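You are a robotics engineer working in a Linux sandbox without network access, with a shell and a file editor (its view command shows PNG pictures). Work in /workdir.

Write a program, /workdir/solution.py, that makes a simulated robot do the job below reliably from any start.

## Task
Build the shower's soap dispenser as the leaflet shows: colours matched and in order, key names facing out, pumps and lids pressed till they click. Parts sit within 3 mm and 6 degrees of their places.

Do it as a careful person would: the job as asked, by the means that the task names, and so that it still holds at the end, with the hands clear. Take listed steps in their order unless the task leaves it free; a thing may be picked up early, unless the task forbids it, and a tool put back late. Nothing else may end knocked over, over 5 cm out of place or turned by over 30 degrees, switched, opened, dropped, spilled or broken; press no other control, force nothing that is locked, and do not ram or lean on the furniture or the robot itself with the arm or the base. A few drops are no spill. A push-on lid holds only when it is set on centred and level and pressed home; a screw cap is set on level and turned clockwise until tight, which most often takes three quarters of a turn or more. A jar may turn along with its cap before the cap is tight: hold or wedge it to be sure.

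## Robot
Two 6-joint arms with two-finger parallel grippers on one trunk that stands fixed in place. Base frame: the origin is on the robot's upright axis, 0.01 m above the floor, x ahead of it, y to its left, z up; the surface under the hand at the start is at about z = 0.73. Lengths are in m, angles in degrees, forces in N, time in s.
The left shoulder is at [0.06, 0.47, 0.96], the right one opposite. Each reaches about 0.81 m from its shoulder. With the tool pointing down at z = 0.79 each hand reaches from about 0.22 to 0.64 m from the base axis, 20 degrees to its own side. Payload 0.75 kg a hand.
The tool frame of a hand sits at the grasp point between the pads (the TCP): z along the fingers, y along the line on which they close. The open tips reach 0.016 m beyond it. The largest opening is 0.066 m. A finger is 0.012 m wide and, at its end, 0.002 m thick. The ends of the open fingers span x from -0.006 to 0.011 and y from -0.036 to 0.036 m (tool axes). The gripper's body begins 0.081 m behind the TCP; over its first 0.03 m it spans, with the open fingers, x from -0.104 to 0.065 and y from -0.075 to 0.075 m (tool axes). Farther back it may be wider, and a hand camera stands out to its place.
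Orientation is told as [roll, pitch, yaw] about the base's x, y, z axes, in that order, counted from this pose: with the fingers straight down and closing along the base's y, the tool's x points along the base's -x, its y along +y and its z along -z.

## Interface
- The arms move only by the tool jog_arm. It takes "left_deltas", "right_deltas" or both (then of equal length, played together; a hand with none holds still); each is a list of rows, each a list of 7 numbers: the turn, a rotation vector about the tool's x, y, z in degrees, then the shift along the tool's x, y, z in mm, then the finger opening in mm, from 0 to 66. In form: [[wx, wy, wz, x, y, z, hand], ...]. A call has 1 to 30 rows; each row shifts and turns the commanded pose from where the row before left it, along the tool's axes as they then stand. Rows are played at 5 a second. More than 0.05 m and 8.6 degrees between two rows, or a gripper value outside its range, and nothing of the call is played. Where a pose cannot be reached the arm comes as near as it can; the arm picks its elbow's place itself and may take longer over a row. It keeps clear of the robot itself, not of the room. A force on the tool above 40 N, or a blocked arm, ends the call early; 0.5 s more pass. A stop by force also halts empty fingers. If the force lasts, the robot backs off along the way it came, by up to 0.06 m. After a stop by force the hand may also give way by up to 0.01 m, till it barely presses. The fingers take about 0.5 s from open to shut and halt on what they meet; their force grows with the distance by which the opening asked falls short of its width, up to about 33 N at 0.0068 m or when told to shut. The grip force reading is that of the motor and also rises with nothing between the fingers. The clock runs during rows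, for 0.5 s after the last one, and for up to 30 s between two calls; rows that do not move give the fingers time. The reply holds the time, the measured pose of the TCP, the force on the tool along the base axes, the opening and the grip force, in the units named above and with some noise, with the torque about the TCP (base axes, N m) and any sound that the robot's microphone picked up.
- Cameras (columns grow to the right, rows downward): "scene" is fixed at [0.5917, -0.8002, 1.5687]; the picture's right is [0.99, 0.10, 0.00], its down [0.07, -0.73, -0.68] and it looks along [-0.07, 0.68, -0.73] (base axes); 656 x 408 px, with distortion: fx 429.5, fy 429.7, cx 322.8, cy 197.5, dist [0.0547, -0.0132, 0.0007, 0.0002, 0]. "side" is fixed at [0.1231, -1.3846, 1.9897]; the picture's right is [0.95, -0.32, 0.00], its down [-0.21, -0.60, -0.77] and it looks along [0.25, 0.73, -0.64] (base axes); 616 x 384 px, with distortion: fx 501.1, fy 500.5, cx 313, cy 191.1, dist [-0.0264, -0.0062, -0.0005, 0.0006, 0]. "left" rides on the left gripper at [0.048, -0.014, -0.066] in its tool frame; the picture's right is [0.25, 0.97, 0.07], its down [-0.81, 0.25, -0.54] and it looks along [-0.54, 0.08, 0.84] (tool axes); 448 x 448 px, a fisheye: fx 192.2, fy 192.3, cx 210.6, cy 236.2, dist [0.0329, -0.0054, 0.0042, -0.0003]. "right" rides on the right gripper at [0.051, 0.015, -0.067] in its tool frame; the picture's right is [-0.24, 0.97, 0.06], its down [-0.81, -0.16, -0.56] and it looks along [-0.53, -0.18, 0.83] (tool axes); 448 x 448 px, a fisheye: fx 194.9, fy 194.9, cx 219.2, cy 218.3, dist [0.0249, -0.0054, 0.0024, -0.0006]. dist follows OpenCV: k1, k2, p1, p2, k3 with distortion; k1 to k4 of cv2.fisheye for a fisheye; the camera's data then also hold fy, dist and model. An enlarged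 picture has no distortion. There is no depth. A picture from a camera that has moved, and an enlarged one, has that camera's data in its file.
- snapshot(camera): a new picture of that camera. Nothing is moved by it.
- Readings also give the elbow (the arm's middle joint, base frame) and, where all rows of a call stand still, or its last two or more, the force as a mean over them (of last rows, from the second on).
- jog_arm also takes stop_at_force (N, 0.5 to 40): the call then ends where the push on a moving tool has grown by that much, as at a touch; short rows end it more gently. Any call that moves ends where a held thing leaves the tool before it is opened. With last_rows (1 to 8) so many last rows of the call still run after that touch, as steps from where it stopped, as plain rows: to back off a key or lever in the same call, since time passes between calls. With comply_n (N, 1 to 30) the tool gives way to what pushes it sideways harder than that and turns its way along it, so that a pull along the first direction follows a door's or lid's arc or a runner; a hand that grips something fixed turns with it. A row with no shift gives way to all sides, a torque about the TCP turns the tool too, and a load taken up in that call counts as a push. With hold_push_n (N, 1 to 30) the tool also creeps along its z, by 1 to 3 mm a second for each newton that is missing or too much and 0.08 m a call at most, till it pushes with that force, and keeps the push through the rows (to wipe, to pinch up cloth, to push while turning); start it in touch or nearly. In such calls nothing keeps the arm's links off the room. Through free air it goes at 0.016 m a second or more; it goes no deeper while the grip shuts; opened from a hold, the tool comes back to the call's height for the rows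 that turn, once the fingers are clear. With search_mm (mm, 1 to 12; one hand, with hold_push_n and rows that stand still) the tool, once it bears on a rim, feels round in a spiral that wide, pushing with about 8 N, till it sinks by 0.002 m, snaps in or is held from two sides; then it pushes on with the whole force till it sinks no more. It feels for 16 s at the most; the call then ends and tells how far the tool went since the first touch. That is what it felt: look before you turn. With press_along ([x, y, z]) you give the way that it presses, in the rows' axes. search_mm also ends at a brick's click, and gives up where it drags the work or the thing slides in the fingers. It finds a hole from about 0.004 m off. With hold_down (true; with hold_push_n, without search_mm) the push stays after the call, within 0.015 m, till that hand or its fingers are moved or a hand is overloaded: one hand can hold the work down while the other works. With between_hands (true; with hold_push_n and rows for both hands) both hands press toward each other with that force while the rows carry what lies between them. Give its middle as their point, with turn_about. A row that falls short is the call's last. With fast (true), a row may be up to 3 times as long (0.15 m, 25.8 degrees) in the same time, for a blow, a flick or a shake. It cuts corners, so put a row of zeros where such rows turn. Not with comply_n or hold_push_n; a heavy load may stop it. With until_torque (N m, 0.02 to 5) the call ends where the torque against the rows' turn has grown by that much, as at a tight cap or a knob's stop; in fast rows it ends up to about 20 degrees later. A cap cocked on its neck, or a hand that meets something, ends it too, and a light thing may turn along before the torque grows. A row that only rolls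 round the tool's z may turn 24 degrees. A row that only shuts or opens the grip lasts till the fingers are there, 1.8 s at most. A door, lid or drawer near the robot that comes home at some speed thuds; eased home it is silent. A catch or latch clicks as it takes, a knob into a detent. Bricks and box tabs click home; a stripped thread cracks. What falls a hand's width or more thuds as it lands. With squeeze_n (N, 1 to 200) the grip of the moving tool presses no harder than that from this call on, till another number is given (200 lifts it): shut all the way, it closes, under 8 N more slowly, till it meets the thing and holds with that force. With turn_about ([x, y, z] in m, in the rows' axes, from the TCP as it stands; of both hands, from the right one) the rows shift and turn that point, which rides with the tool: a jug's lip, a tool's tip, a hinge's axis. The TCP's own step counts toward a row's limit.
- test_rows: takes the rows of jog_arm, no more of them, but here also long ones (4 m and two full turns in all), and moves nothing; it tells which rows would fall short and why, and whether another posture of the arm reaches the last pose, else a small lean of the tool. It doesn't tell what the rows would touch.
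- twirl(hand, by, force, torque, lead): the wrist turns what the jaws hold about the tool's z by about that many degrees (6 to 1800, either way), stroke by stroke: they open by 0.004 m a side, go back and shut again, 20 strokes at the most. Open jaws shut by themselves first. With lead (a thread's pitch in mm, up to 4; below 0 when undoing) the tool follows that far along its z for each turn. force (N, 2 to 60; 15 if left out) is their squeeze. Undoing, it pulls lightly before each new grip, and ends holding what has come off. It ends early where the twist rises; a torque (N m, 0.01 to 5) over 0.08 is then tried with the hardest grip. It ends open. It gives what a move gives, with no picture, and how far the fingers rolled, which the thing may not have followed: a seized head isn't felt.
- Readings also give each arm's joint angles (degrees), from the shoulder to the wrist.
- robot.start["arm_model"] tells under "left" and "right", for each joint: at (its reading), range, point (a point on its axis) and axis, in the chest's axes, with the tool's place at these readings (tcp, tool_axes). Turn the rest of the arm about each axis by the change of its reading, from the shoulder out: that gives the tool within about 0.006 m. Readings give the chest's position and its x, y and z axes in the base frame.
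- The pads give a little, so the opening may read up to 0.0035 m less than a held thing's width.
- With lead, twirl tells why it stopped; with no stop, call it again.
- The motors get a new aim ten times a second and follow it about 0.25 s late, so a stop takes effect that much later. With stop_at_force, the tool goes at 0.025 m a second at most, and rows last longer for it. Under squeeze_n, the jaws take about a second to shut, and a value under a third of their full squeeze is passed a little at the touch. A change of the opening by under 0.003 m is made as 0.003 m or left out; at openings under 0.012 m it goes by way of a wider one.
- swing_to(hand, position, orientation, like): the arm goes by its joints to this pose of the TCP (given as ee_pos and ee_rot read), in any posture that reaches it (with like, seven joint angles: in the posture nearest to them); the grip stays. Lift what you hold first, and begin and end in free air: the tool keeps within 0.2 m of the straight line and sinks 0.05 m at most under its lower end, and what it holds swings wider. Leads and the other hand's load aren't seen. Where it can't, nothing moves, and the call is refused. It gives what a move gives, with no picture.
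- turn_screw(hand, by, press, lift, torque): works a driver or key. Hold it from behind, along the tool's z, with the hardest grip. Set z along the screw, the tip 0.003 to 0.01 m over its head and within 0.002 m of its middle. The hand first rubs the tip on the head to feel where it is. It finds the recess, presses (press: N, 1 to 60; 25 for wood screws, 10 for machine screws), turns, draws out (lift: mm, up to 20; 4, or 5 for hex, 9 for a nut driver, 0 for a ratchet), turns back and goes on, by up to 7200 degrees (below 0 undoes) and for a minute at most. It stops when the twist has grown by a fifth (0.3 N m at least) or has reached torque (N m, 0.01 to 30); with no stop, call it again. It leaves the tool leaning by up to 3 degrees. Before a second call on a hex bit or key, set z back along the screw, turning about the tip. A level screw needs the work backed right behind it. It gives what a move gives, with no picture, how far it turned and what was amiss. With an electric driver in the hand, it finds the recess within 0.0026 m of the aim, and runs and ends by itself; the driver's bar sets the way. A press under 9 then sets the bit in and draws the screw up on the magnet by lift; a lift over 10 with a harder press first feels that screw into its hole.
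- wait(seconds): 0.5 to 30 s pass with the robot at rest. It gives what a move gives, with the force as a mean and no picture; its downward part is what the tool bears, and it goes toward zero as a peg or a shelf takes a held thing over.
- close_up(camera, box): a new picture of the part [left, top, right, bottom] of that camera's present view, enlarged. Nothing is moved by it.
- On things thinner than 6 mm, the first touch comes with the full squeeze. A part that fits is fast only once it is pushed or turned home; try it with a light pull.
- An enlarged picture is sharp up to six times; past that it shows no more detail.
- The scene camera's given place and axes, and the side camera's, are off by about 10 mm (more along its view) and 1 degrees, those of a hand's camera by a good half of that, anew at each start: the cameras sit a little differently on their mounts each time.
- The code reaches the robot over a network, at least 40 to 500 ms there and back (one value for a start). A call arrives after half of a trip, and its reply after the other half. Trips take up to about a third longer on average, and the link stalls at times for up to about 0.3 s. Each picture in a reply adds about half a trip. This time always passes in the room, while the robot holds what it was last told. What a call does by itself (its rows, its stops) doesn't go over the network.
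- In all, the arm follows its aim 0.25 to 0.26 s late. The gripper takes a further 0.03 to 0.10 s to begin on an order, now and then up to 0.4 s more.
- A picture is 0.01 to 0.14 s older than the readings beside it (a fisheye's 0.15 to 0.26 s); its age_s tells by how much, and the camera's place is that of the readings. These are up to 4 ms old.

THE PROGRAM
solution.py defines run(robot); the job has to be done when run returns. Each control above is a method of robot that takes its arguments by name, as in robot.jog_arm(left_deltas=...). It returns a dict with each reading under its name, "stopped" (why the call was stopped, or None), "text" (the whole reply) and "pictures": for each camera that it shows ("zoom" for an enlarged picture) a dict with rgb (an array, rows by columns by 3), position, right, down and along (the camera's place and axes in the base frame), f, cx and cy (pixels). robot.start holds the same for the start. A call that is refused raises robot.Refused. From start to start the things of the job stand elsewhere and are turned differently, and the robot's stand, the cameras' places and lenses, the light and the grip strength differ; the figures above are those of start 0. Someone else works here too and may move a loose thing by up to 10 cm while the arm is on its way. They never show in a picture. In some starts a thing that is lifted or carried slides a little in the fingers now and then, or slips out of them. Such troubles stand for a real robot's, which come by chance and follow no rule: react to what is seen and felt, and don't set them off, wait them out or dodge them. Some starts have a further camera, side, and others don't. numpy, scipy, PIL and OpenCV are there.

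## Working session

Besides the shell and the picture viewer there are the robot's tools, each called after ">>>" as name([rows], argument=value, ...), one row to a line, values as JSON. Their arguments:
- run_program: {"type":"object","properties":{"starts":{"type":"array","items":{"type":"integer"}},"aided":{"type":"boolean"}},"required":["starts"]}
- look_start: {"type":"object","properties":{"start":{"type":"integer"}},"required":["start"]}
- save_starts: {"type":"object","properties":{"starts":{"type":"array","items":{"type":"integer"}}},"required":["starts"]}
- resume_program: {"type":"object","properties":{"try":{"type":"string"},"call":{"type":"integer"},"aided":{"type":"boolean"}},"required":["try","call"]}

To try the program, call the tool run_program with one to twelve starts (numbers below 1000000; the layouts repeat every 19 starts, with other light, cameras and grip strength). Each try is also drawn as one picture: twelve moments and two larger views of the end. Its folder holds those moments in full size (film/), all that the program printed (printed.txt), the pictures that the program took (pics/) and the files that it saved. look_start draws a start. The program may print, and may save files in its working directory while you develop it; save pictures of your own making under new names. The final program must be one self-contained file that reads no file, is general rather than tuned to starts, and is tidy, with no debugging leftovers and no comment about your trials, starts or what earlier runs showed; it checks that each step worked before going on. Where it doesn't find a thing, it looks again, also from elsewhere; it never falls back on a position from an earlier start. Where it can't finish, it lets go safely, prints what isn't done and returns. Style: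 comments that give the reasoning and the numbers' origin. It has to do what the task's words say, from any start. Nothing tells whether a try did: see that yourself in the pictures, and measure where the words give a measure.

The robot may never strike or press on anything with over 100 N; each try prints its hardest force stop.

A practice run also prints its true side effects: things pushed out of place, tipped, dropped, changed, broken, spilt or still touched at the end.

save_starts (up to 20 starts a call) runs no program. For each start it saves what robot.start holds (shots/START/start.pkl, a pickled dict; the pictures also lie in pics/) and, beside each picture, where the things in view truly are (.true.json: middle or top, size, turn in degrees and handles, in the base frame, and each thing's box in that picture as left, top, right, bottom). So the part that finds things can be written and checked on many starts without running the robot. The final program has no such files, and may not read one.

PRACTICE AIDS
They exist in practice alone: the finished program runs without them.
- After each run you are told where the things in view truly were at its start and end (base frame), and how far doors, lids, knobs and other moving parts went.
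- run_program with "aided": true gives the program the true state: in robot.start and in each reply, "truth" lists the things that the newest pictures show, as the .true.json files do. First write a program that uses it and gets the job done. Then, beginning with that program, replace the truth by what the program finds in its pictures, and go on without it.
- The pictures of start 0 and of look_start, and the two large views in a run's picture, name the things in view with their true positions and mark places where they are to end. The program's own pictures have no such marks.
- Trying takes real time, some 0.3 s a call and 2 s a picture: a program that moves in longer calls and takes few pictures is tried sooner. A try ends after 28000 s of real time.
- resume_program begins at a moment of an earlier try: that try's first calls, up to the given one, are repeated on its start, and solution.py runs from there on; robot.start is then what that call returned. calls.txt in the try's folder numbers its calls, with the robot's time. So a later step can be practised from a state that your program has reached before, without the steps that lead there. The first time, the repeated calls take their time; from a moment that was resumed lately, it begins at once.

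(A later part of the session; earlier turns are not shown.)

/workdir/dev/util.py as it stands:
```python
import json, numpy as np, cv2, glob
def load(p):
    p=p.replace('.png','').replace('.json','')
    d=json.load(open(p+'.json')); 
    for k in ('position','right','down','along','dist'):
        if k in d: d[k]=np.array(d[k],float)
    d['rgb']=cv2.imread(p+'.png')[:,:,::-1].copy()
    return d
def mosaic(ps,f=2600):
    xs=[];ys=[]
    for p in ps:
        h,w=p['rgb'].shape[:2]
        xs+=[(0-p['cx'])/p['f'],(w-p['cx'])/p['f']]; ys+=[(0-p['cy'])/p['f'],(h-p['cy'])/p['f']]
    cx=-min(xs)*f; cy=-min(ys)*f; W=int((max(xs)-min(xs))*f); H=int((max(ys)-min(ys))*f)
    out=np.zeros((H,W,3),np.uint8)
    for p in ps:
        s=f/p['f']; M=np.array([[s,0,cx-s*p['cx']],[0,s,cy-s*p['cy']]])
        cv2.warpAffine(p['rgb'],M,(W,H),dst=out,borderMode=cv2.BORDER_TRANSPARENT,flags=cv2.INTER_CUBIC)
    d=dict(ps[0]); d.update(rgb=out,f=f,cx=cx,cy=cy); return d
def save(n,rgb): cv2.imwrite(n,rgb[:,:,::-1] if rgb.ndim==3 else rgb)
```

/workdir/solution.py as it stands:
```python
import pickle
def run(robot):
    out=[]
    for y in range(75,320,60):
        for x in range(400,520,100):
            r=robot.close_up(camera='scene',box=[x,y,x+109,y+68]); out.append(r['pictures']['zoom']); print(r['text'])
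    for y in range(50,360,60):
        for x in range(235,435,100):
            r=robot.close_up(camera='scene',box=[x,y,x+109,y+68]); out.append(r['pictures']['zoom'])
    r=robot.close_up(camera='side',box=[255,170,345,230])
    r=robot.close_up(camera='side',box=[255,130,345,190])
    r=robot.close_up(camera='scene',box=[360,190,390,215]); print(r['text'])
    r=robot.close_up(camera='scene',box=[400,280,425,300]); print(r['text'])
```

View /workdir/pics/leaf.png

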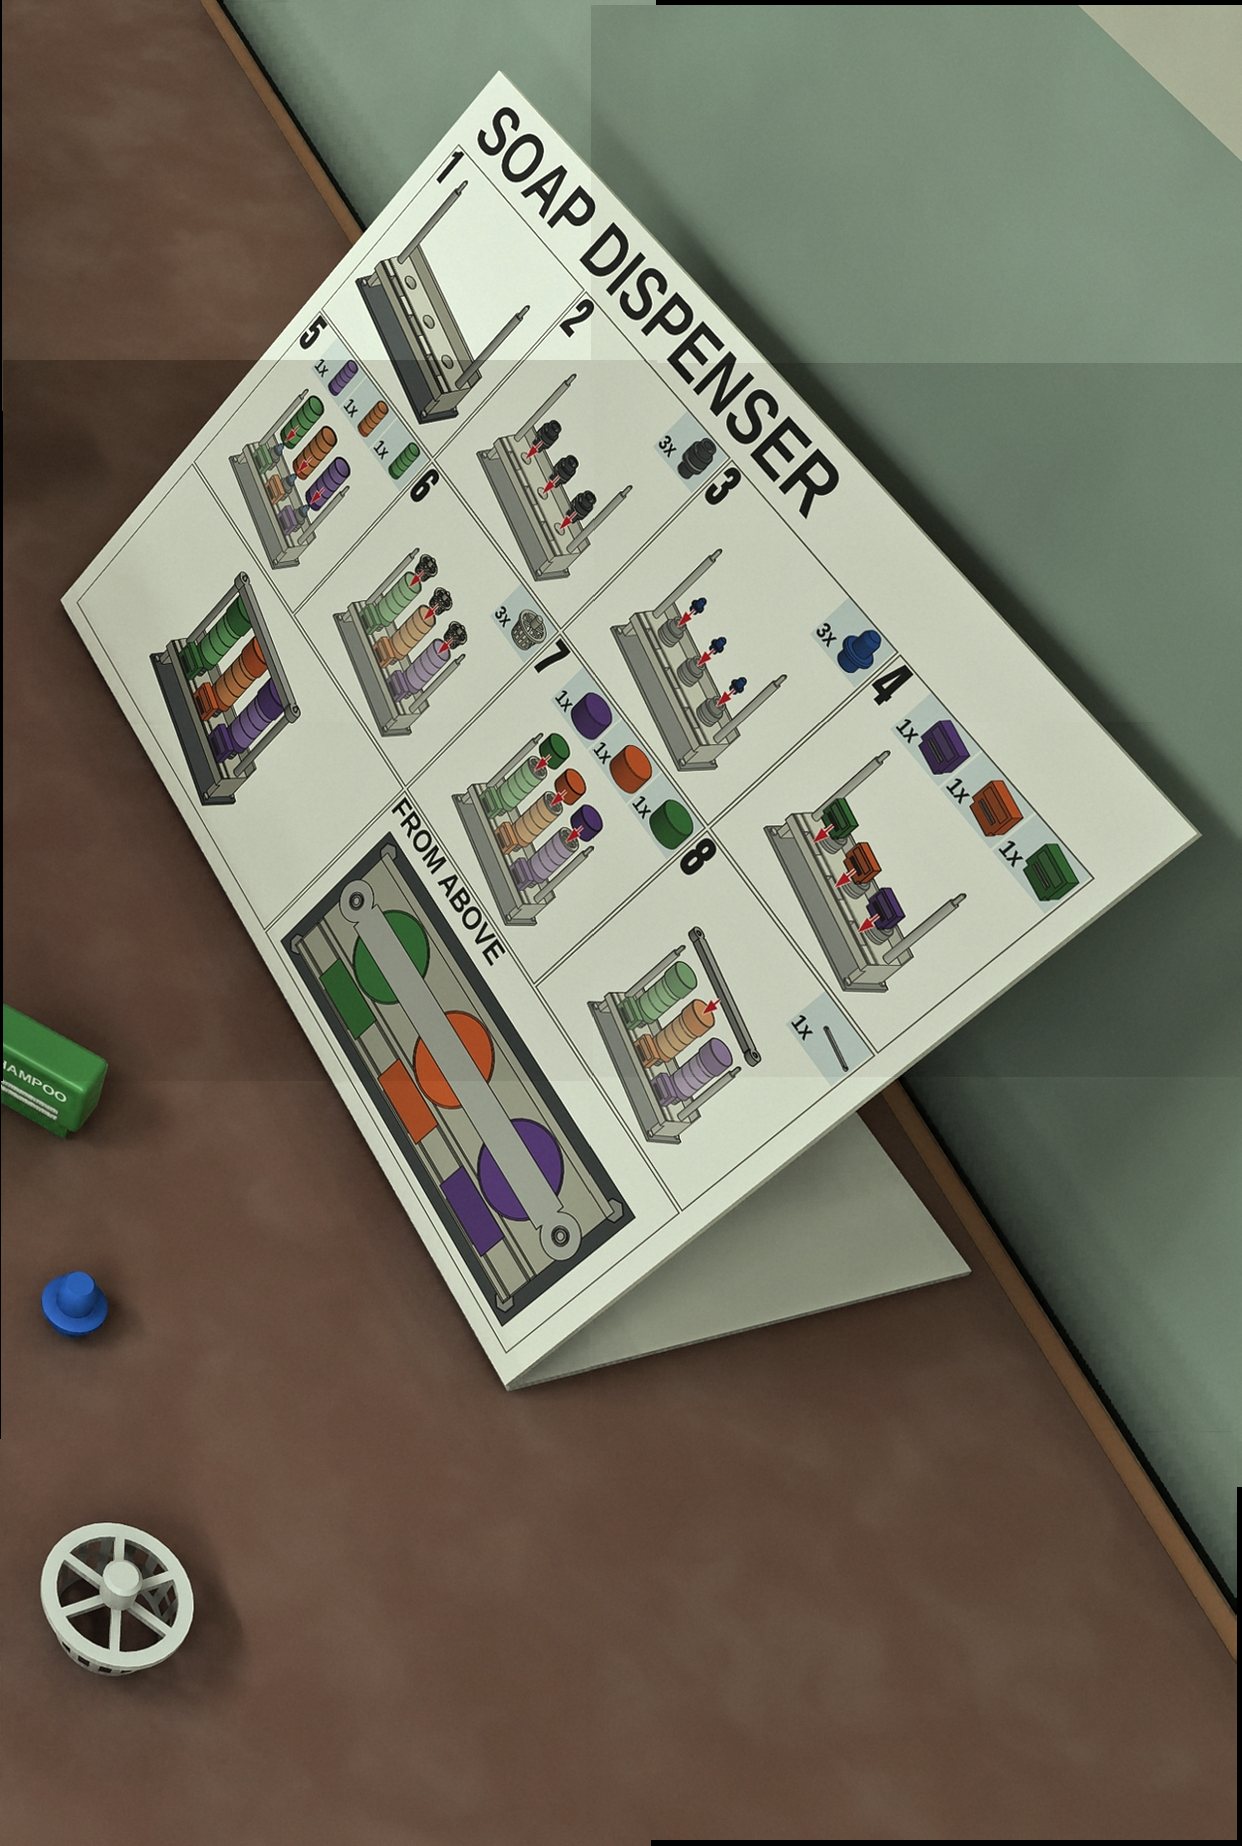

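View /workdir/pics/table.png

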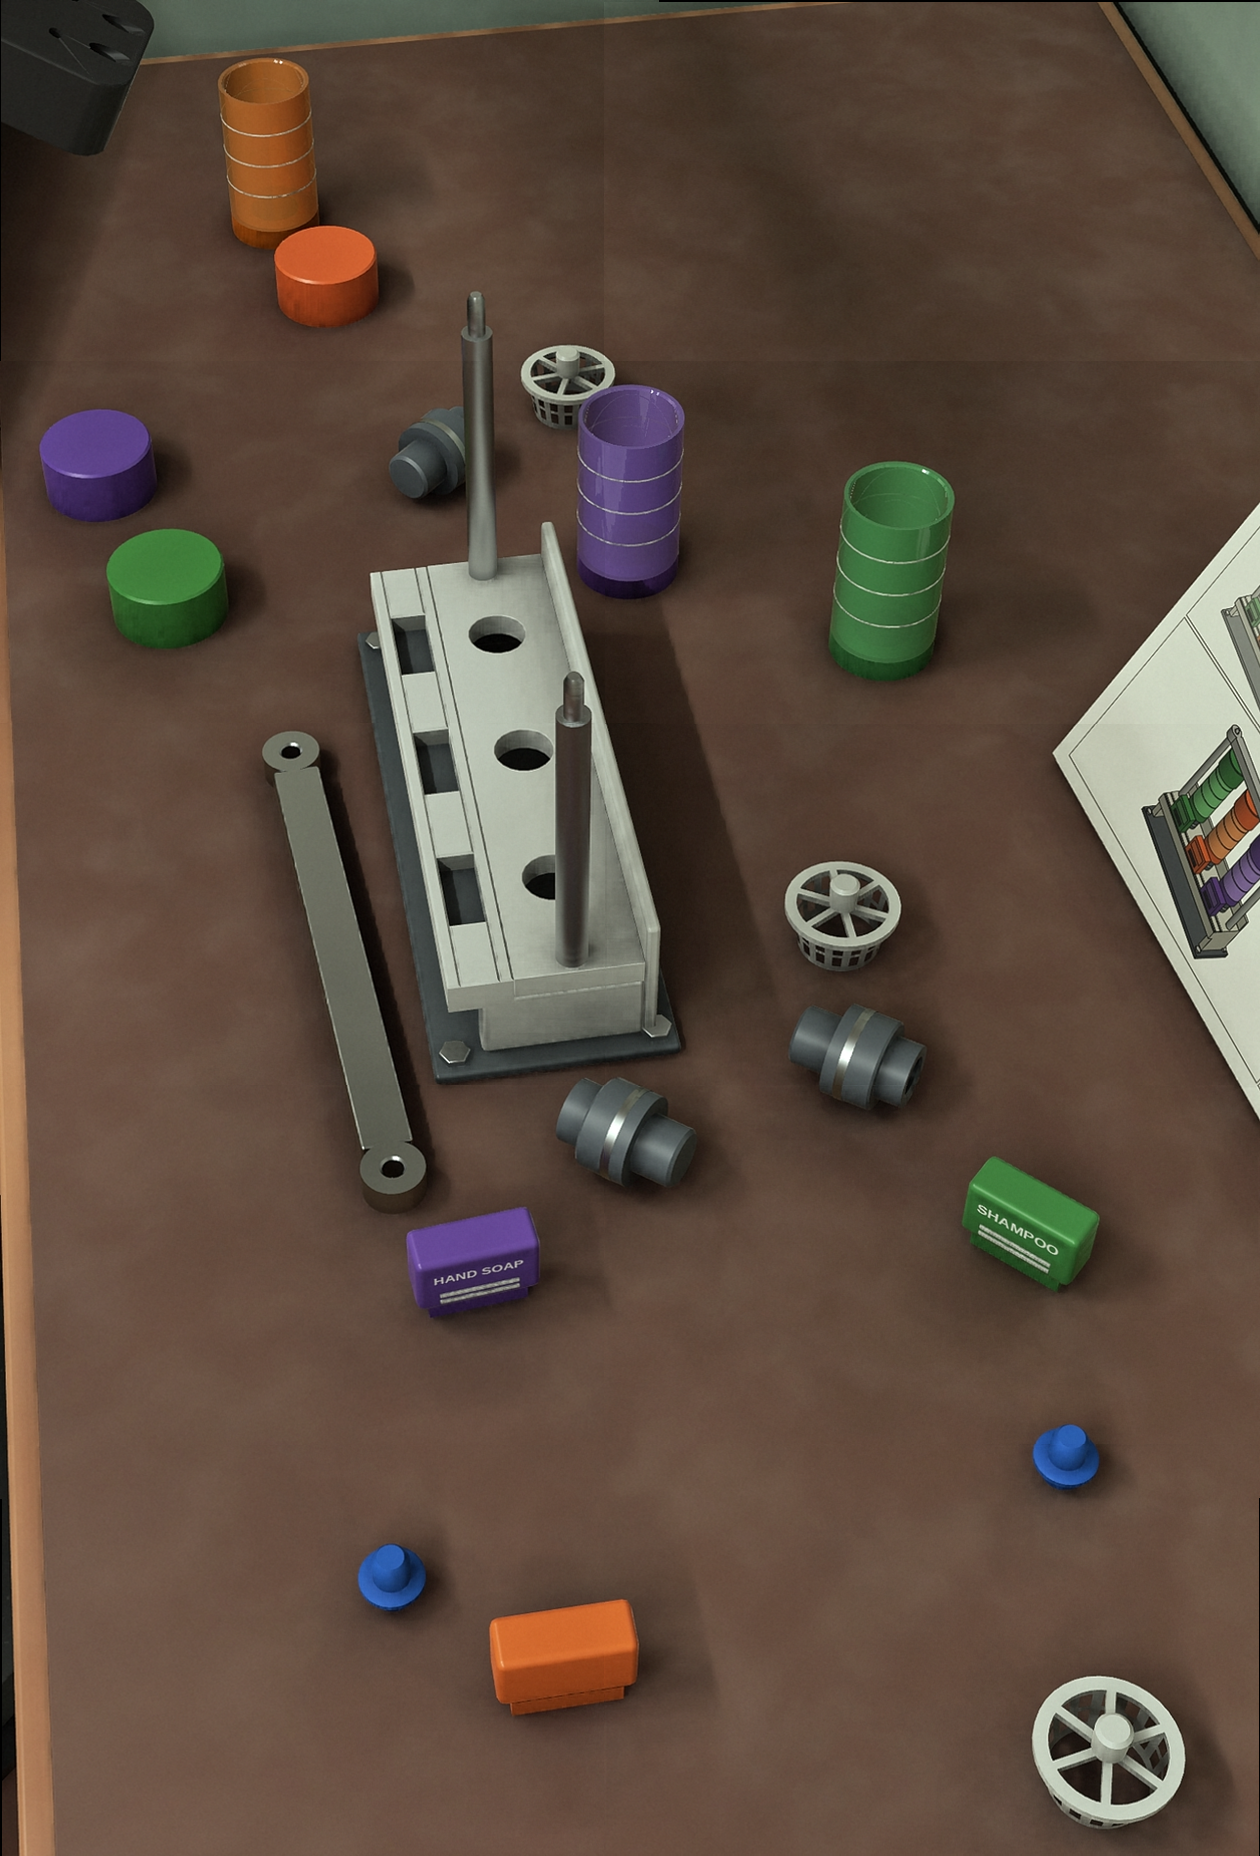

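```bash
cd /workdir; python3 -c "
import sys; sys.path.insert(0,'dev')
from util import *
import pickle
ims=[]
for s in range(19):
    d=pickle.load(open(f'shots/{s}/start.pkl','rb'))
    p=d['pictures']['scene']
    print(s,list(d['pictures']),p['rgb'].shape,p['position'],p['along'],p['f'],d['left_ee_pos'],d['right_ee_pos'], d['pictures']['side']['position'] if 'side' in d['pictures'] else None)
    im=p['rgb'][20:408,170:656].copy(); cv2.putText(im,str(s),(5,25),0,0.8,(255,255,0),2); ims.append(im)
ims+= [ims[0]*0]*5
for k in range(2):
    save(f'pics/all{k}.png',np.vstack([np.hstack(ims[k*12+r*4:k*12+r*4+4]) for r in range(3 if k==0 else 2)]))
"

```

```text
0 ['scene', 'right', 'left', 'side'] (408, 656, 3) [ 0.5917 -0.8002  1.5687] [-0.0691  0.681  -0.7291] 429.5 [0.3342, 0.1144, 1.0317] [0.3178, -0.1545, 1.066] [ 0.1231 -1.3846  1.9897]
1 ['scene', 'right', 'left', 'side'] (408, 656, 3) [-0.2513 -0.3548  1.9369] [ 0.4799  0.4126 -0.7743] 550.0 [0.4212, 0.4107, 1.0726] [0.2872, -0.0108, 1.0439] [ 0.6407 -0.2911  1.6806]
2 ['scene', 'right', 'left', 'side'] (408, 656, 3) [ 0.8005 -0.6041  1.5884] [-0.4126  0.5008 -0.7609] 375.9 [0.2759, 0.0883, 1.1015] [0.3111, -0.1685, 1.1019] [-0.1802 -0.8438  1.8122]
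3 ['scene', 'right', 'left', 'side'] (408, 656, 3) [ 0.3584 -0.7962  1.8445] [ 0.0586  0.6935 -0.718 ] 555.5 [0.2747, 0.2248, 1.1545] [0.2825, -0.058, 1.0733] [ 0.9395 -0.2899  1.6255]
4 ['scene', 'right', 'left', 'side'] (408, 656, 3) [ 0.8894 -0.2651  1.7574] [-0.3653  0.3257 -0.8721] 422.8 [0.3148, 0.1606, 1.035] [0.2674, -0.1108, 1.0983] [0.1316 0.6515 1.7584]
5 ['scene', 'right', 'left', 'side'] (408, 656, 3) [ 0.0941 -0.7766  2.0327] [ 0.2549  0.4467 -0.8576] 539.1 [0.288, 0.021, 1.0342] [0.3625, -0.3, 1.0374] [-0.1334  0.4606  2.0333]
6 ['scene', 'right', 'left', 'side'] (408, 656, 3) [0.8631 0.3138 1.7314] [-0.3886 -0.3303 -0.8602] 471.9 [0.3331, 0.1194, 1.0384] [0.3117, -0.1681, 1.0914] [ 0.0699 -0.825   2.0075]
7 ['scene', 'right', 'left', 'side'] (408, 656, 3) [-0.0075 -0.3765  1.8131] [ 0.3123  0.4134 -0.8553] 465.9 [0.3657, 0.4619, 1.1276] [0.3942, -0.4705, 1.0334] [0.9256 0.4057 1.8128]
8 ['scene', 'right', 'left', 'side'] (408, 656, 3) [ 0.2892 -0.9029  1.472 ] [ 0.2301  0.7491 -0.6212] 423.0 [0.3079, 0.1758, 1.0879] [0.2791, -0.0734, 1.0956] [ 0.7718 -1.5382  1.8398]
9 ['scene', 'right', 'left', 'side'] (408, 656, 3) [ 0.0903 -0.807   1.4618] [ 0.3962  0.6635 -0.6346] 401.0 [0.3253, 0.1397, 1.0412] [0.3253, -0.1362, 1.041] [ 0.7525 -0.8378  1.4618]
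10 ['scene', 'right', 'left', 'side'] (408, 656, 3) [0.0529 0.919  1.6213] [ 0.3882 -0.5557 -0.7352] 459.4 [0.2877, 0.2078, 1.124] [0.334, -0.1123, 1.0372] [ 0.4618 -0.946   1.6407]
11 ['scene', 'right', 'left', 'side'] (408, 656, 3) [ 0.7254 -0.5463  1.5368] [-0.3583  0.6036 -0.7123] 362.8 [0.3128, 0.1662, 1.0435] [0.3401, -0.089, 1.0423] [0.0834 0.8754 1.7296]
12 ['scene', 'right', 'left', 'side'] (408, 656, 3) [ 0.3029 -0.5165  1.5206] [ 0.1287  0.7197 -0.6822] 408.6 [0.317, 0.158, 1.0427] [0.2842, -0.0455, 1.0407] [ 0.7852 -1.0893  1.9429]
13 ['scene', 'right', 'left', 'side'] (408, 656, 3) [-0.6637 -0.7117  1.9494] [ 0.6244  0.4926 -0.6062] 561.0 [0.2995, 0.1898, 1.1119] [0.2844, -0.0434, 1.0462] [ 0.6801 -0.5363  1.5262]
14 ['scene', 'right', 'left', 'side'] (408, 656, 3) [ 0.1839 -0.6872  1.498 ] [ 0.2453  0.7362 -0.6307] 461.2 [0.293, 0.2003, 1.1041] [0.2802, -0.0695, 1.0821] [ 0.8443 -0.5726  1.4951]
15 ['scene', 'right', 'left', 'side'] (408, 656, 3) [ 0.0265 -0.4832  1.7603] [ 0.3473  0.5287 -0.7745] 513.7 [0.3585, 0.3788, 1.1058] [0.3949, -0.4708, 1.0342] [-0.5805 -0.6128  2.316 ]
16 ['scene', 'right', 'left', 'side'] (408, 656, 3) [ 0.4769 -0.6005  1.7339] [-0.0919  0.5754 -0.8127] 314.4 [0.3481, 0.6909, 1.0389] [0.3089, -0.1719, 1.0481] [-0.1852 -0.623   1.993 ]
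17 ['scene', 'right', 'left', 'side'] (408, 656, 3) [ 0.2198 -0.5747  1.7629] [ 0.1964  0.5361 -0.821 ] 366.6 [0.3585, 0.6774, 1.0358] [0.3116, -0.1671, 1.1019] [ 0.6492 -1.3387  2.0043]
18 ['scene', 'right', 'left', 'side'] (408, 656, 3) [ 0.5349 -0.5788  1.6577] [-0.1184  0.5684 -0.8142] 399.1 [0.2779, 0.2208, 1.1345] [0.2871, -0.0071, 1.0456] [0.0285 0.7959 1.6584]
```

View /workdir/pics/all0.png

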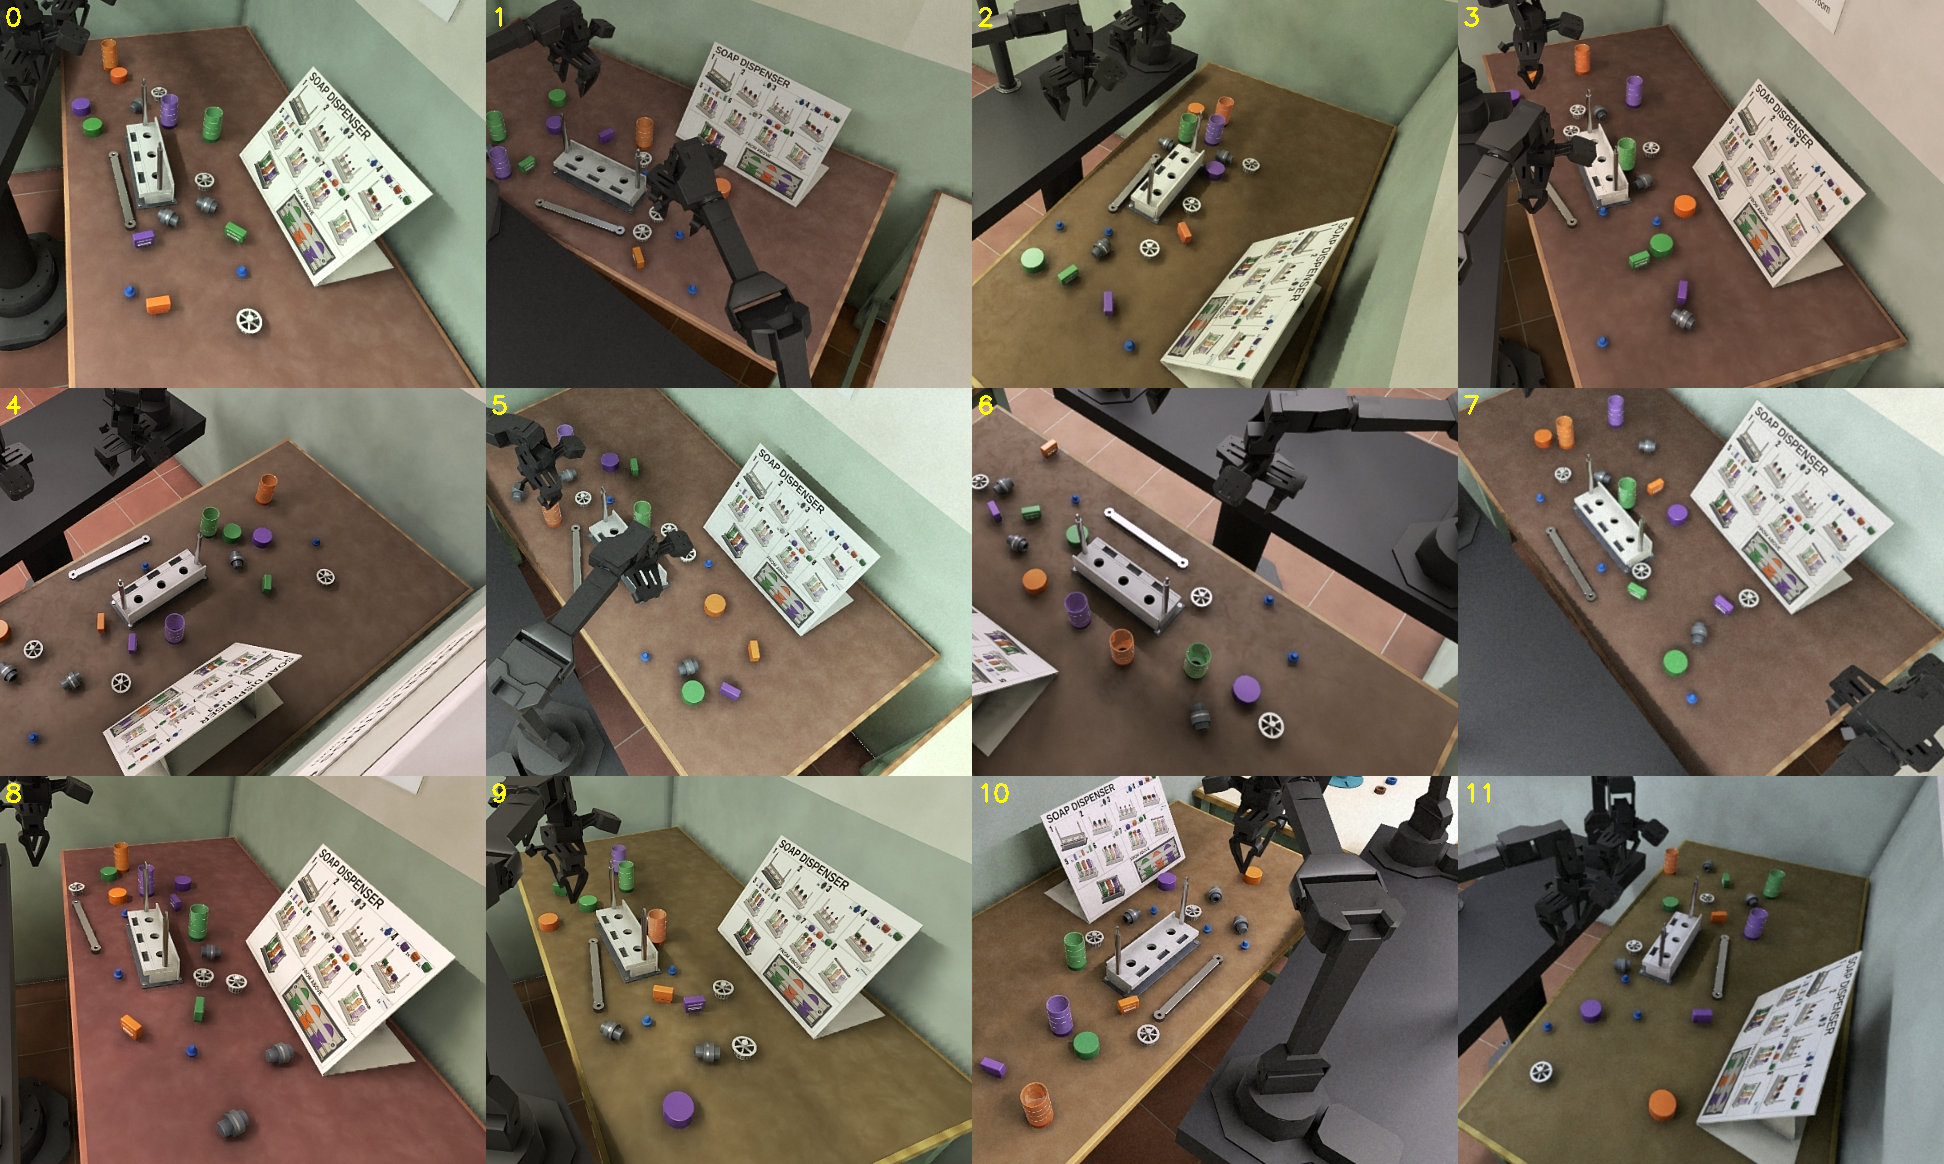

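View /workdir/pics/all1.png

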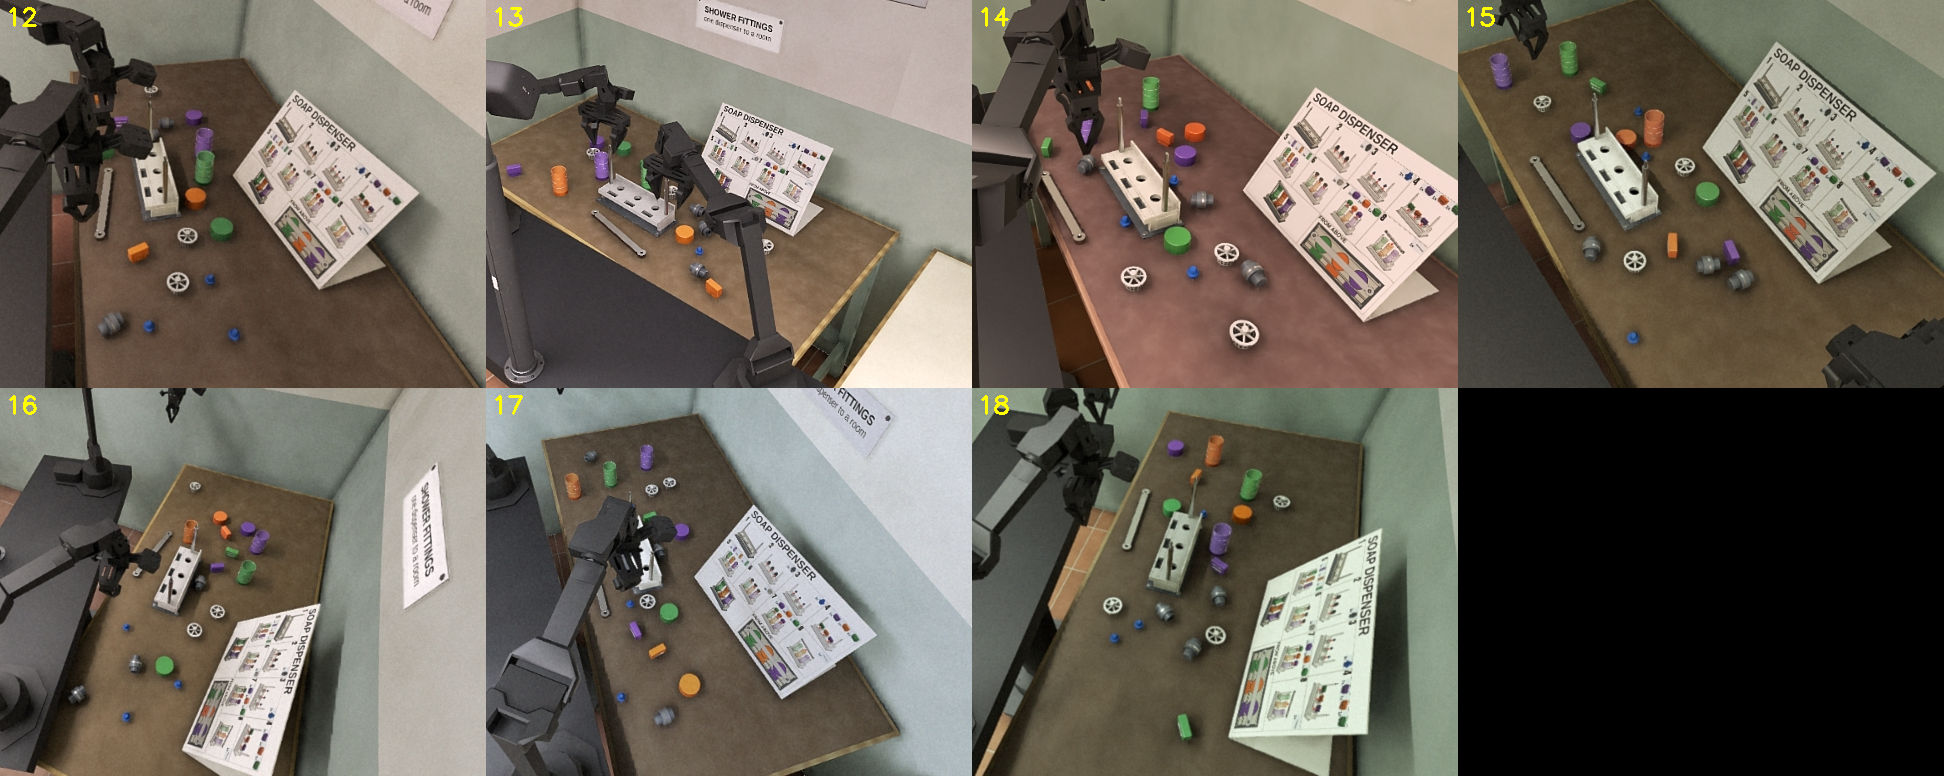

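```bash
cd /workdir; python3 -c "
import json,glob,collections
import numpy as np
by=collections.defaultdict(list)
for s in range(19):
    seen={}
    for f in glob.glob(f'shots/{s}/pics/*.true.json'):
        j=json.load(open(f))
        for k in j:
            if k not in('time_s','things'): print(k,j[k])
        for t in j['things']:
            seen[(t['name'],tuple(t.get('centre',t.get('top',[]))))]=t
    print(s,len(seen),dict(collections.Counter(k[0].split()[-1] for k in seen)))
    for k,t in seen.items(): by[k[0].split()[-1]].append((s,t))
for k,v in by.items():
    c=np.array([t['centre'] for s,t in v]); z=np.array([t['size'] for s,t in v])
    print(k,len(v),c.min(0),c.max(0),'size',z.min(0),z.max(0),collections.Counter(t['tilt'] for s,t in v), set(tuple(t) for s,t in v))
for s,t in by['bar']: print(s,t['centre'],t['size'],t['yaw'],t['foot_top_z'])
for s,t in by['pump']: print(s,t['centre'],t['size'],t['yaw'],t['tilt'])
"

```

```text
0 16 {'valve': 3, 'key': 3, 'tank': 3, 'strainer': 3, 'bar': 1, 'pump': 2, 'lid': 1}
1 16 {'valve': 3, 'key': 3, 'tank': 3, 'strainer': 3, 'bar': 1, 'pump': 2, 'lid': 1}
2 16 {'valve': 3, 'key': 3, 'tank': 3, 'strainer': 3, 'bar': 1, 'pump': 2, 'lid': 1}
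3 16 {'valve': 3, 'key': 3, 'tank': 3, 'strainer': 3, 'bar': 1, 'pump': 2, 'lid': 1}
4 16 {'valve': 3, 'key': 3, 'tank': 3, 'strainer': 3, 'bar': 1, 'pump': 2, 'lid': 1}
5 16 {'valve': 3, 'key': 3, 'tank': 3, 'strainer': 3, 'bar': 1, 'pump': 2, 'lid': 1}
6 16 {'valve': 3, 'key': 3, 'tank': 3, 'strainer': 3, 'bar': 1, 'pump': 2, 'lid': 1}
7 16 {'valve': 3, 'key': 3, 'tank': 3, 'strainer': 3, 'bar': 1, 'pump': 2, 'lid': 1}
8 16 {'valve': 3, 'key': 3, 'tank': 3, 'strainer': 3, 'bar': 1, 'pump': 2, 'lid': 1}
9 16 {'valve': 3, 'key': 3, 'tank': 3, 'strainer': 3, 'bar': 1, 'pump': 2, 'lid': 1}
10 16 {'valve': 3, 'key': 3, 'tank': 3, 'strainer': 3, 'bar': 1, 'pump': 2, 'lid': 1}
11 16 {'valve': 3, 'key': 3, 'tank': 3, 'strainer': 3, 'bar': 1, 'pump': 2, 'lid': 1}
12 16 {'valve': 3, 'key': 3, 'tank': 3, 'strainer': 3, 'bar': 1, 'pump': 2, 'lid': 1}
13 16 {'valve': 3, 'key': 3, 'tank': 3, 'strainer': 3, 'bar': 1, 'pump': 2, 'lid': 1}
14 16 {'valve': 3, 'key': 3, 'tank': 3, 'strainer': 3, 'bar': 1, 'pump': 2, 'lid': 1}
15 16 {'valve': 3, 'key': 3, 'tank': 3, 'strainer': 3, 'bar': 1, 'pump': 2, 'lid': 1}
16 16 {'valve': 3, 'key': 3, 'tank': 3, 'strainer': 3, 'bar': 1, 'pump': 2, 'lid': 1}
17 16 {'valve': 3, 'key': 3, 'tank': 3, 'strainer': 3, 'bar': 1, 'pump': 2, 'lid': 1}
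18 16 {'valve': 3, 'key': 3, 'tank': 3, 'strainer': 3, 'bar': 1, 'pump': 2, 'lid': 1}
valve 57 [ 0.253 -0.435  0.743] [0.742 0.543 0.762] size [0.023 0.023 0.024] [0.024 0.024 0.026] Counter({0: 57}) {('name', 'centre', 'size', 'yaw', 'tilt', 'foot_top_z', 'box'), ('name', 'centre', 'size', 'yaw', 'tilt', 'foot_top_z')}
key 57 [ 0.237 -0.533  0.749] [0.731 0.758 0.769] size [0.046 0.018 0.037] [0.05 0.02 0.04] Counter({0: 57}) {('name', 'centre', 'size', 'yaw', 'tilt', 'foot_top_z', 'box'), ('name', 'centre', 'size', 'yaw', 'tilt', 'foot_top_z')}
tank 57 [ 0.252 -0.076  0.775] [0.764 0.821 0.795] size [0.048 0.048 0.088] [0.052 0.052 0.094] Counter({0: 57}) {('name', 'centre', 'size', 'yaw', 'tilt', 'foot_top_z', 'box'), ('name', 'centre', 'size', 'yaw', 'tilt', 'foot_top_z')}
strainer 57 [ 0.342 -0.539  0.749] [0.777 0.764 0.768] size [0.047 0.047 0.036] [0.051 0.051 0.038] Counter({0: 57}) {('name', 'centre', 'size', 'yaw', 'tilt', 'foot_top_z', 'box'), ('name', 'centre', 'size', 'yaw', 'tilt', 'foot_top_z')}
bar 19 [ 0.256 -0.102  0.737] [0.6   0.304 0.756] size [0.258 0.025 0.013] [0.277 0.027 0.014] Counter({0: 19}) {('name', 'centre', 'size', 'yaw', 'tilt', 'foot_top_z', 'box')}
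pump 38 [ 0.285 -0.542  0.749] [0.717 0.667 0.769] size [0.037 0.037 0.048] [0.04  0.04  0.052] Counter({90: 38}) {('name', 'centre', 'size', 'yaw', 'tilt', 'foot_top_z', 'box'), ('name', 'centre', 'size', 'yaw', 'tilt', 'foot_top_z')}
lid 19 [ 0.325 -0.49   0.745] [0.72  0.677 0.764] size [0.054 0.054 0.028] [0.058 0.058 0.03 ] Counter({0: 19}) {('name', 'centre', 'size', 'yaw', 'tilt', 'foot_top_z', 'box'), ('name', 'centre', 'size', 'yaw', 'tilt', 'foot_top_z')}
0 [0.452, -0.091, 0.737] [0.264, 0.026, 0.013] -72.0 [0.73, 0.744]
1 [0.302, 0.304, 0.752] [0.259, 0.025, 0.013] 109.0 [0.746, 0.759]
2 [0.355, 0.002, 0.747] [0.272, 0.026, 0.014] -83.0 [0.74, 0.754]
3 [0.292, 0.243, 0.755] [0.267, 0.026, 0.013] 115.0 [0.748, 0.762]
4 [0.321, 0.074, 0.742] [0.258, 0.025, 0.013] -102.0 [0.736, 0.749]
5 [0.33, -0.012, 0.741] [0.265, 0.026, 0.013] -115.0 [0.734, 0.747]
6 [0.37, -0.102, 0.746] [0.259, 0.025, 0.013] 90.0 [0.739, 0.752]
7 [0.289, 0.216, 0.753] [0.261, 0.025, 0.013] 82.0 [0.746, 0.759]
8 [0.376, 0.157, 0.749] [0.276, 0.027, 0.014] -85.0 [0.742, 0.756]
9 [0.384, -0.081, 0.745] [0.27, 0.026, 0.014] -112.0 [0.738, 0.751]
10 [0.352, 0.246, 0.742] [0.267, 0.026, 0.013] -96.0 [0.735, 0.749]
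11 [0.6, 0.27, 0.747] [0.267, 0.026, 0.013] 104.0 [0.74, 0.754]
12 [0.309, 0.249, 0.749] [0.259, 0.025, 0.013] 79.0 [0.743, 0.755]
13 [0.342, 0.195, 0.75] [0.273, 0.026, 0.014] 77.0 [0.743, 0.757]
14 [0.256, 0.165, 0.738] [0.277, 0.027, 0.014] -81.0 [0.731, 0.745]
15 [0.321, 0.265, 0.756] [0.264, 0.026, 0.013] 88.0 [0.75, 0.763]
16 [0.353, 0.18, 0.75] [0.272, 0.026, 0.014] 67.0 [0.743, 0.757]
17 [0.287, 0.04, 0.752] [0.258, 0.025, 0.013] -93.0 [0.746, 0.759]
18 [0.332, 0.268, 0.752] [0.264, 0.026, 0.013] -92.0 [0.746, 0.759]
0 [0.457, 0.234, 0.749] [0.038, 0.038, 0.049] -122.0 90
0 [0.667, -0.138, 0.749] [0.038, 0.038, 0.049] 157.0 90
1 [0.532, 0.027, 0.764] [0.037, 0.037, 0.048] 25.0 90
1 [0.285, 0.667, 0.764] [0.037, 0.037, 0.048] -7.0 90
2 [0.509, 0.256, 0.76] [0.039, 0.039, 0.051] 6.0 90
2 [0.437, -0.246, 0.76] [0.039, 0.039, 0.051] -89.0 90
3 [0.58, -0.172, 0.767] [0.038, 0.038, 0.05] 139.0 90
3 [0.447, 0.563, 0.767] [0.038, 0.038, 0.05] -72.0 90
4 [0.577, 0.325, 0.754] [0.037, 0.037, 0.048] -39.0 90
4 [0.41, -0.324, 0.754] [0.037, 0.037, 0.048] -174.0 90
5 [0.287, 0.293, 0.753] [0.038, 0.038, 0.049] -121.0 90
5 [0.435, -0.43, 0.753] [0.038, 0.038, 0.049] 170.0 90
6 [0.584, -0.326, 0.758] [0.037, 0.037, 0.048] -79.0 90
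6 [0.487, -0.484, 0.758] [0.037, 0.037, 0.048] -8.0 90
7 [0.717, 0.411, 0.765] [0.037, 0.037, 0.049] 135.0 90
7 [0.532, 0.393, 0.765] [0.037, 0.037, 0.049] -65.0 90
8 [0.679, -0.077, 0.762] [0.04, 0.04, 0.051] -19.0 90
8 [0.532, -0.542, 0.762] [0.04, 0.04, 0.051] -168.0 90
9 [0.609, 0.031, 0.757] [0.039, 0.039, 0.05] 121.0 90
9 [0.476, -0.43, 0.757] [0.039, 0.039, 0.05] 145.0 90
10 [0.468, -0.091, 0.754] [0.038, 0.038, 0.05] -57.0 90
10 [0.612, 0.129, 0.754] [0.038, 0.038, 0.05] -103.0 90
11 [0.35, 0.116, 0.759] [0.038, 0.038, 0.05] 33.0 90
11 [0.589, 0.612, 0.759] [0.038, 0.038, 0.05] -55.0 90
12 [0.288, -0.107, 0.761] [0.037, 0.037, 0.048] -155.0 90
12 [0.477, 0.499, 0.761] [0.037, 0.037, 0.048] -163.0 90
13 [0.356, -0.109, 0.762] [0.039, 0.039, 0.051] -92.0 90
13 [0.583, 0.052, 0.762] [0.039, 0.039, 0.051] 90.0 90
14 [0.58, 0.061, 0.751] [0.04, 0.04, 0.052] -20.0 90
14 [0.349, 0.287, 0.751] [0.04, 0.04, 0.052] -134.0 90
15 [0.308, 0.073, 0.769] [0.038, 0.038, 0.049] -125.0 90
15 [0.531, -0.163, 0.769] [0.038, 0.038, 0.049] 172.0 90
16 [0.552, 0.061, 0.763] [0.039, 0.039, 0.051] -98.0 90
16 [0.375, -0.283, 0.763] [0.039, 0.039, 0.051] 95.0 90
17 [0.423, 0.606, 0.764] [0.037, 0.037, 0.048] 28.0 90
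17 [0.513, 0.079, 0.764] [0.037, 0.037, 0.048] -84.0 90
18 [0.478, -0.053, 0.765] [0.038, 0.038, 0.049] 138.0 90
18 [0.612, 0.024, 0.765] [0.038, 0.038, 0.049] -75.0 90
```

>>> look_start(start=10)

```text
clock: 0.0
left_ee_pos: [0.2877, 0.2078, 1.124]
left_ee_rot: [0.9, 0.8, -0.1]
left_wrist_force: [1.0, 0.4, 0.8]
left_torque: [0.0, 0.0, 0.0]
left_grip_width: 0.066
left_grip_force: 0.0
left_joint angles: [49.0, -0.2, 0.0, 78.0, 0.0, 103.5, 48.9]
left_elbow: [0.0981, 0.4258, 1.26]
right_ee_pos: [0.334, -0.1123, 1.0372]
right_ee_rot: [-1.0, 0.8, 0.4]
right_wrist_force: [0.8, 0.8, 0.3]
right_torque: [0.0, 0.07, -0.03]
right_grip_width: 0.066
right_grip_force: 0.0
right_joint angles: [52.5, 19.3, 0.0, 68.1, 0.1, 93.9, 52.0]
right_elbow: [0.1541, -0.347, 1.2241]
chest position: [0.0001, 0.0001, 0.9599]
chest axes: [[1.0, 0.0, 0.0], [0.0, 1.0, 0.0], [0.0, 0.0, 1.0]]
pictures: runs/005_start10/pics/000_scene.png, runs/005_start10/pics/000_right.png, runs/005_start10/pics/000_left.png, runs/005_start10/pics/000_side.png
```

View /workdir/runs/005_start10/pics/000_scene.png

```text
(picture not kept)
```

View /workdir/runs/005_start10/pics/000_side.png

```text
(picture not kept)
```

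```bash
cd /workdir; cat > dev/lib0.py <<'E'
import numpy as np, pickle, time
from scipy.spatial.transform import Rotation as Rot
R0=np.diag([-1.,1,-1])
def R_of(rpy): return Rot.from_euler('xyz',rpy,degrees=True).as_matrix()@R0
def rpy_of(R): return Rot.from_matrix(R@R0).as_euler('xyz',degrees=True)
SH={'left':np.array([.06,.47,.96]),'right':np.array([.06,-.47,.96])}
def lean(az,tilt,roll=0):
    return Rot.from_euler('ZY',[az,-tilt],degrees=True).as_matrix()@R0@Rot.from_euler('z',roll,degrees=True).as_matrix()
def azim(h,p): return np.degrees(np.arctan2(p[1]-SH[h][1],p[0]-SH[h][0]))
class Bot:
    def __init__(s,robot):
        s.r=robot; s.last=robot.start
        s.cmd={h:(np.array(s.last[h+'_ee_pos']),R_of(s.last[h+'_ee_rot'])) for h in SH}
        s.grip={h:66 for h in SH}; s.log=[]
    def pose(s,h): return np.array(s.last[h+'_ee_pos']),R_of(s.last[h+'_ee_rot'])
    def rows(s,h,p,R,step=.03,astep=6):
        p0,Ra=s.cmd[h]; rv=Rot.from_matrix(Ra.T@R).as_rotvec(degrees=True)
        n=int(max(1,np.ceil(np.linalg.norm(p-p0)/step),np.ceil(np.linalg.norm(rv)/astep)))
        out=[];Rc=Ra
        for i in range(n):
            out.append([*(rv/n),*(Rc.T@(p-p0)/n*1000),s.grip[h]]); Rc=Rc@Rot.from_rotvec(rv/n,degrees=True).as_matrix()
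        return [[float(v) for v in r] for r in out]
    def move(s,h,p,R=None,step=.03,astep=6,hold=0,quiet=False,**kw):
        p=np.array(p,float); R=s.cmd[h][1] if R is None else R
        rows=s.rows(h,p,R,step,astep)+[[0,0,0,0,0,0,s.grip[h]]]*hold
        t=time.time()
        for i in range(0,len(rows),30):
            s.last=s.r.jog_arm(**{h+'_deltas':rows[i:i+30]},**kw)
        s.cmd[h]=(p,R)
        if not quiet: s.show(h,time.time()-t)
        return s.last
    def show(s,h,t=0):
        q,Q=s.pose(h); p,R=s.cmd[h]
        print(h,'t=%.1f real %.1f'%(s.last['clock'],t),'cmd',p.round(4),'err',((q-p)*1000).round(1),Rot.from_matrix(Q@R.T).as_rotvec(degrees=True).round(1),'F',s.last[h+'_wrist_force'],'q',s.last[h+'_joint angles'],'w',s.last[h+'_grip_width'],s.last['stopped'])
    def swing(s,h,p,R,**kw):
        t=time.time()
        s.last=s.r.swing_to(hand=h,position=[float(v) for v in p],orientation=[float(v) for v in rpy_of(R)],**kw)
        s.cmd[h]=(np.array(p,float),R); s.show(h,time.time()-t); return s.last
    def keep(s,r,tag):
        s.log.append(dict(tag=tag,pics=r['pictures'],read={k:v for k,v in s.last.items() if k!='pictures'},truth=r.get('truth'),cmd=dict(s.cmd)))
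    def snap(s,c,tag=''):
        r=s.r.snapshot(camera=c); s.keep(r,(c,tag)); return r['pictures'][c]
    def zoom(s,c,box,tag=''):
        r=s.r.close_up(camera=c,box=[int(v) for v in box]); s.keep(r,(c,tag)); return r['pictures']['zoom']
    def zoom_at(s,c,P,size,tag=''):
        p=s.r.start['pictures'][c]; d=np.array(P)-p['position']; z=d@p['along']
        x,y=d@p['right']/z,d@p['down']/z; r2=x*x+y*y; k=1+p['dist'][0]*r2+p['dist'][1]*r2*r2
        u,v=p['cx']+p['f']*x*k,p['cy']+p['f']*y*k; H,W=p['rgb'].shape[:2]
        hh=min(max(size/z*p['f']/2,H/12),H/2); hw=hh*W/H
        u=np.clip(u,hw,W-hw); v=np.clip(v,hh,H-hh)
        return s.zoom(c,[u-hw,v-hh,u+hw,v+hh],tag)
    def dump(s): pickle.dump(s.log,open('log.pkl','wb'))
E
cat dev/lib0.py > solution.py; cat >> solution.py <<'E'
def run(robot):
    b=Bot(robot); h='right'
    p0=b.cmd[h][0].copy()
    r=b.move(h,p0); print(r['text'],list(r),list(r['pictures']))
    b.move(h,p0)
    b.move(h,p0+[.1,-.1,0]); 
    for i in range(3): b.move(h,p0+[.1,-.1,0])
    P=np.array([.45,-.3,.95]); R=lean(azim(h,P),35)
    b.move(h,P,R)
    for i in range(2): b.move(h,P)
    for ax in range(3):
        for d in (1,2,3,4,5,6,5,4,3,2,1,0,-1,-2,-3,-4,0):
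            b.move(h,P+np.eye(3)[ax]*d/1000)
    r=b.swing(h,P,R); print(r['text'])
    b.move(h,P)
    r=b.swing(h,P+[.05,.1,.05],R)
    r=b.swing(h,P+[.05,.1,.05],R)
    b.move(h,P+[.05,.1,.05])
    t=time.time(); r=robot.snapshot(camera='right'); print(time.time()-t,r['text'],list(r))
    t=time.time(); r=robot.snapshot(camera='scene'); print(time.time()-t,r['text'],list(r))
    t=time.time(); r=robot.close_up(camera='right',box=[100,100,300,300]); print(time.time()-t,r['text'],list(r))
    t=time.time(); r=robot.close_up(camera='scene',box=[100,100,300,300]); print(time.time()-t,r['text'],list(r))
    t=time.time(); r=robot.wait(seconds=10); print(time.time()-t,r['text'],list(r))
    print(robot.test_rows(right_deltas=[[0,0,0,0,0,500,66]])['text'])
E
```

```text
(no output)
```

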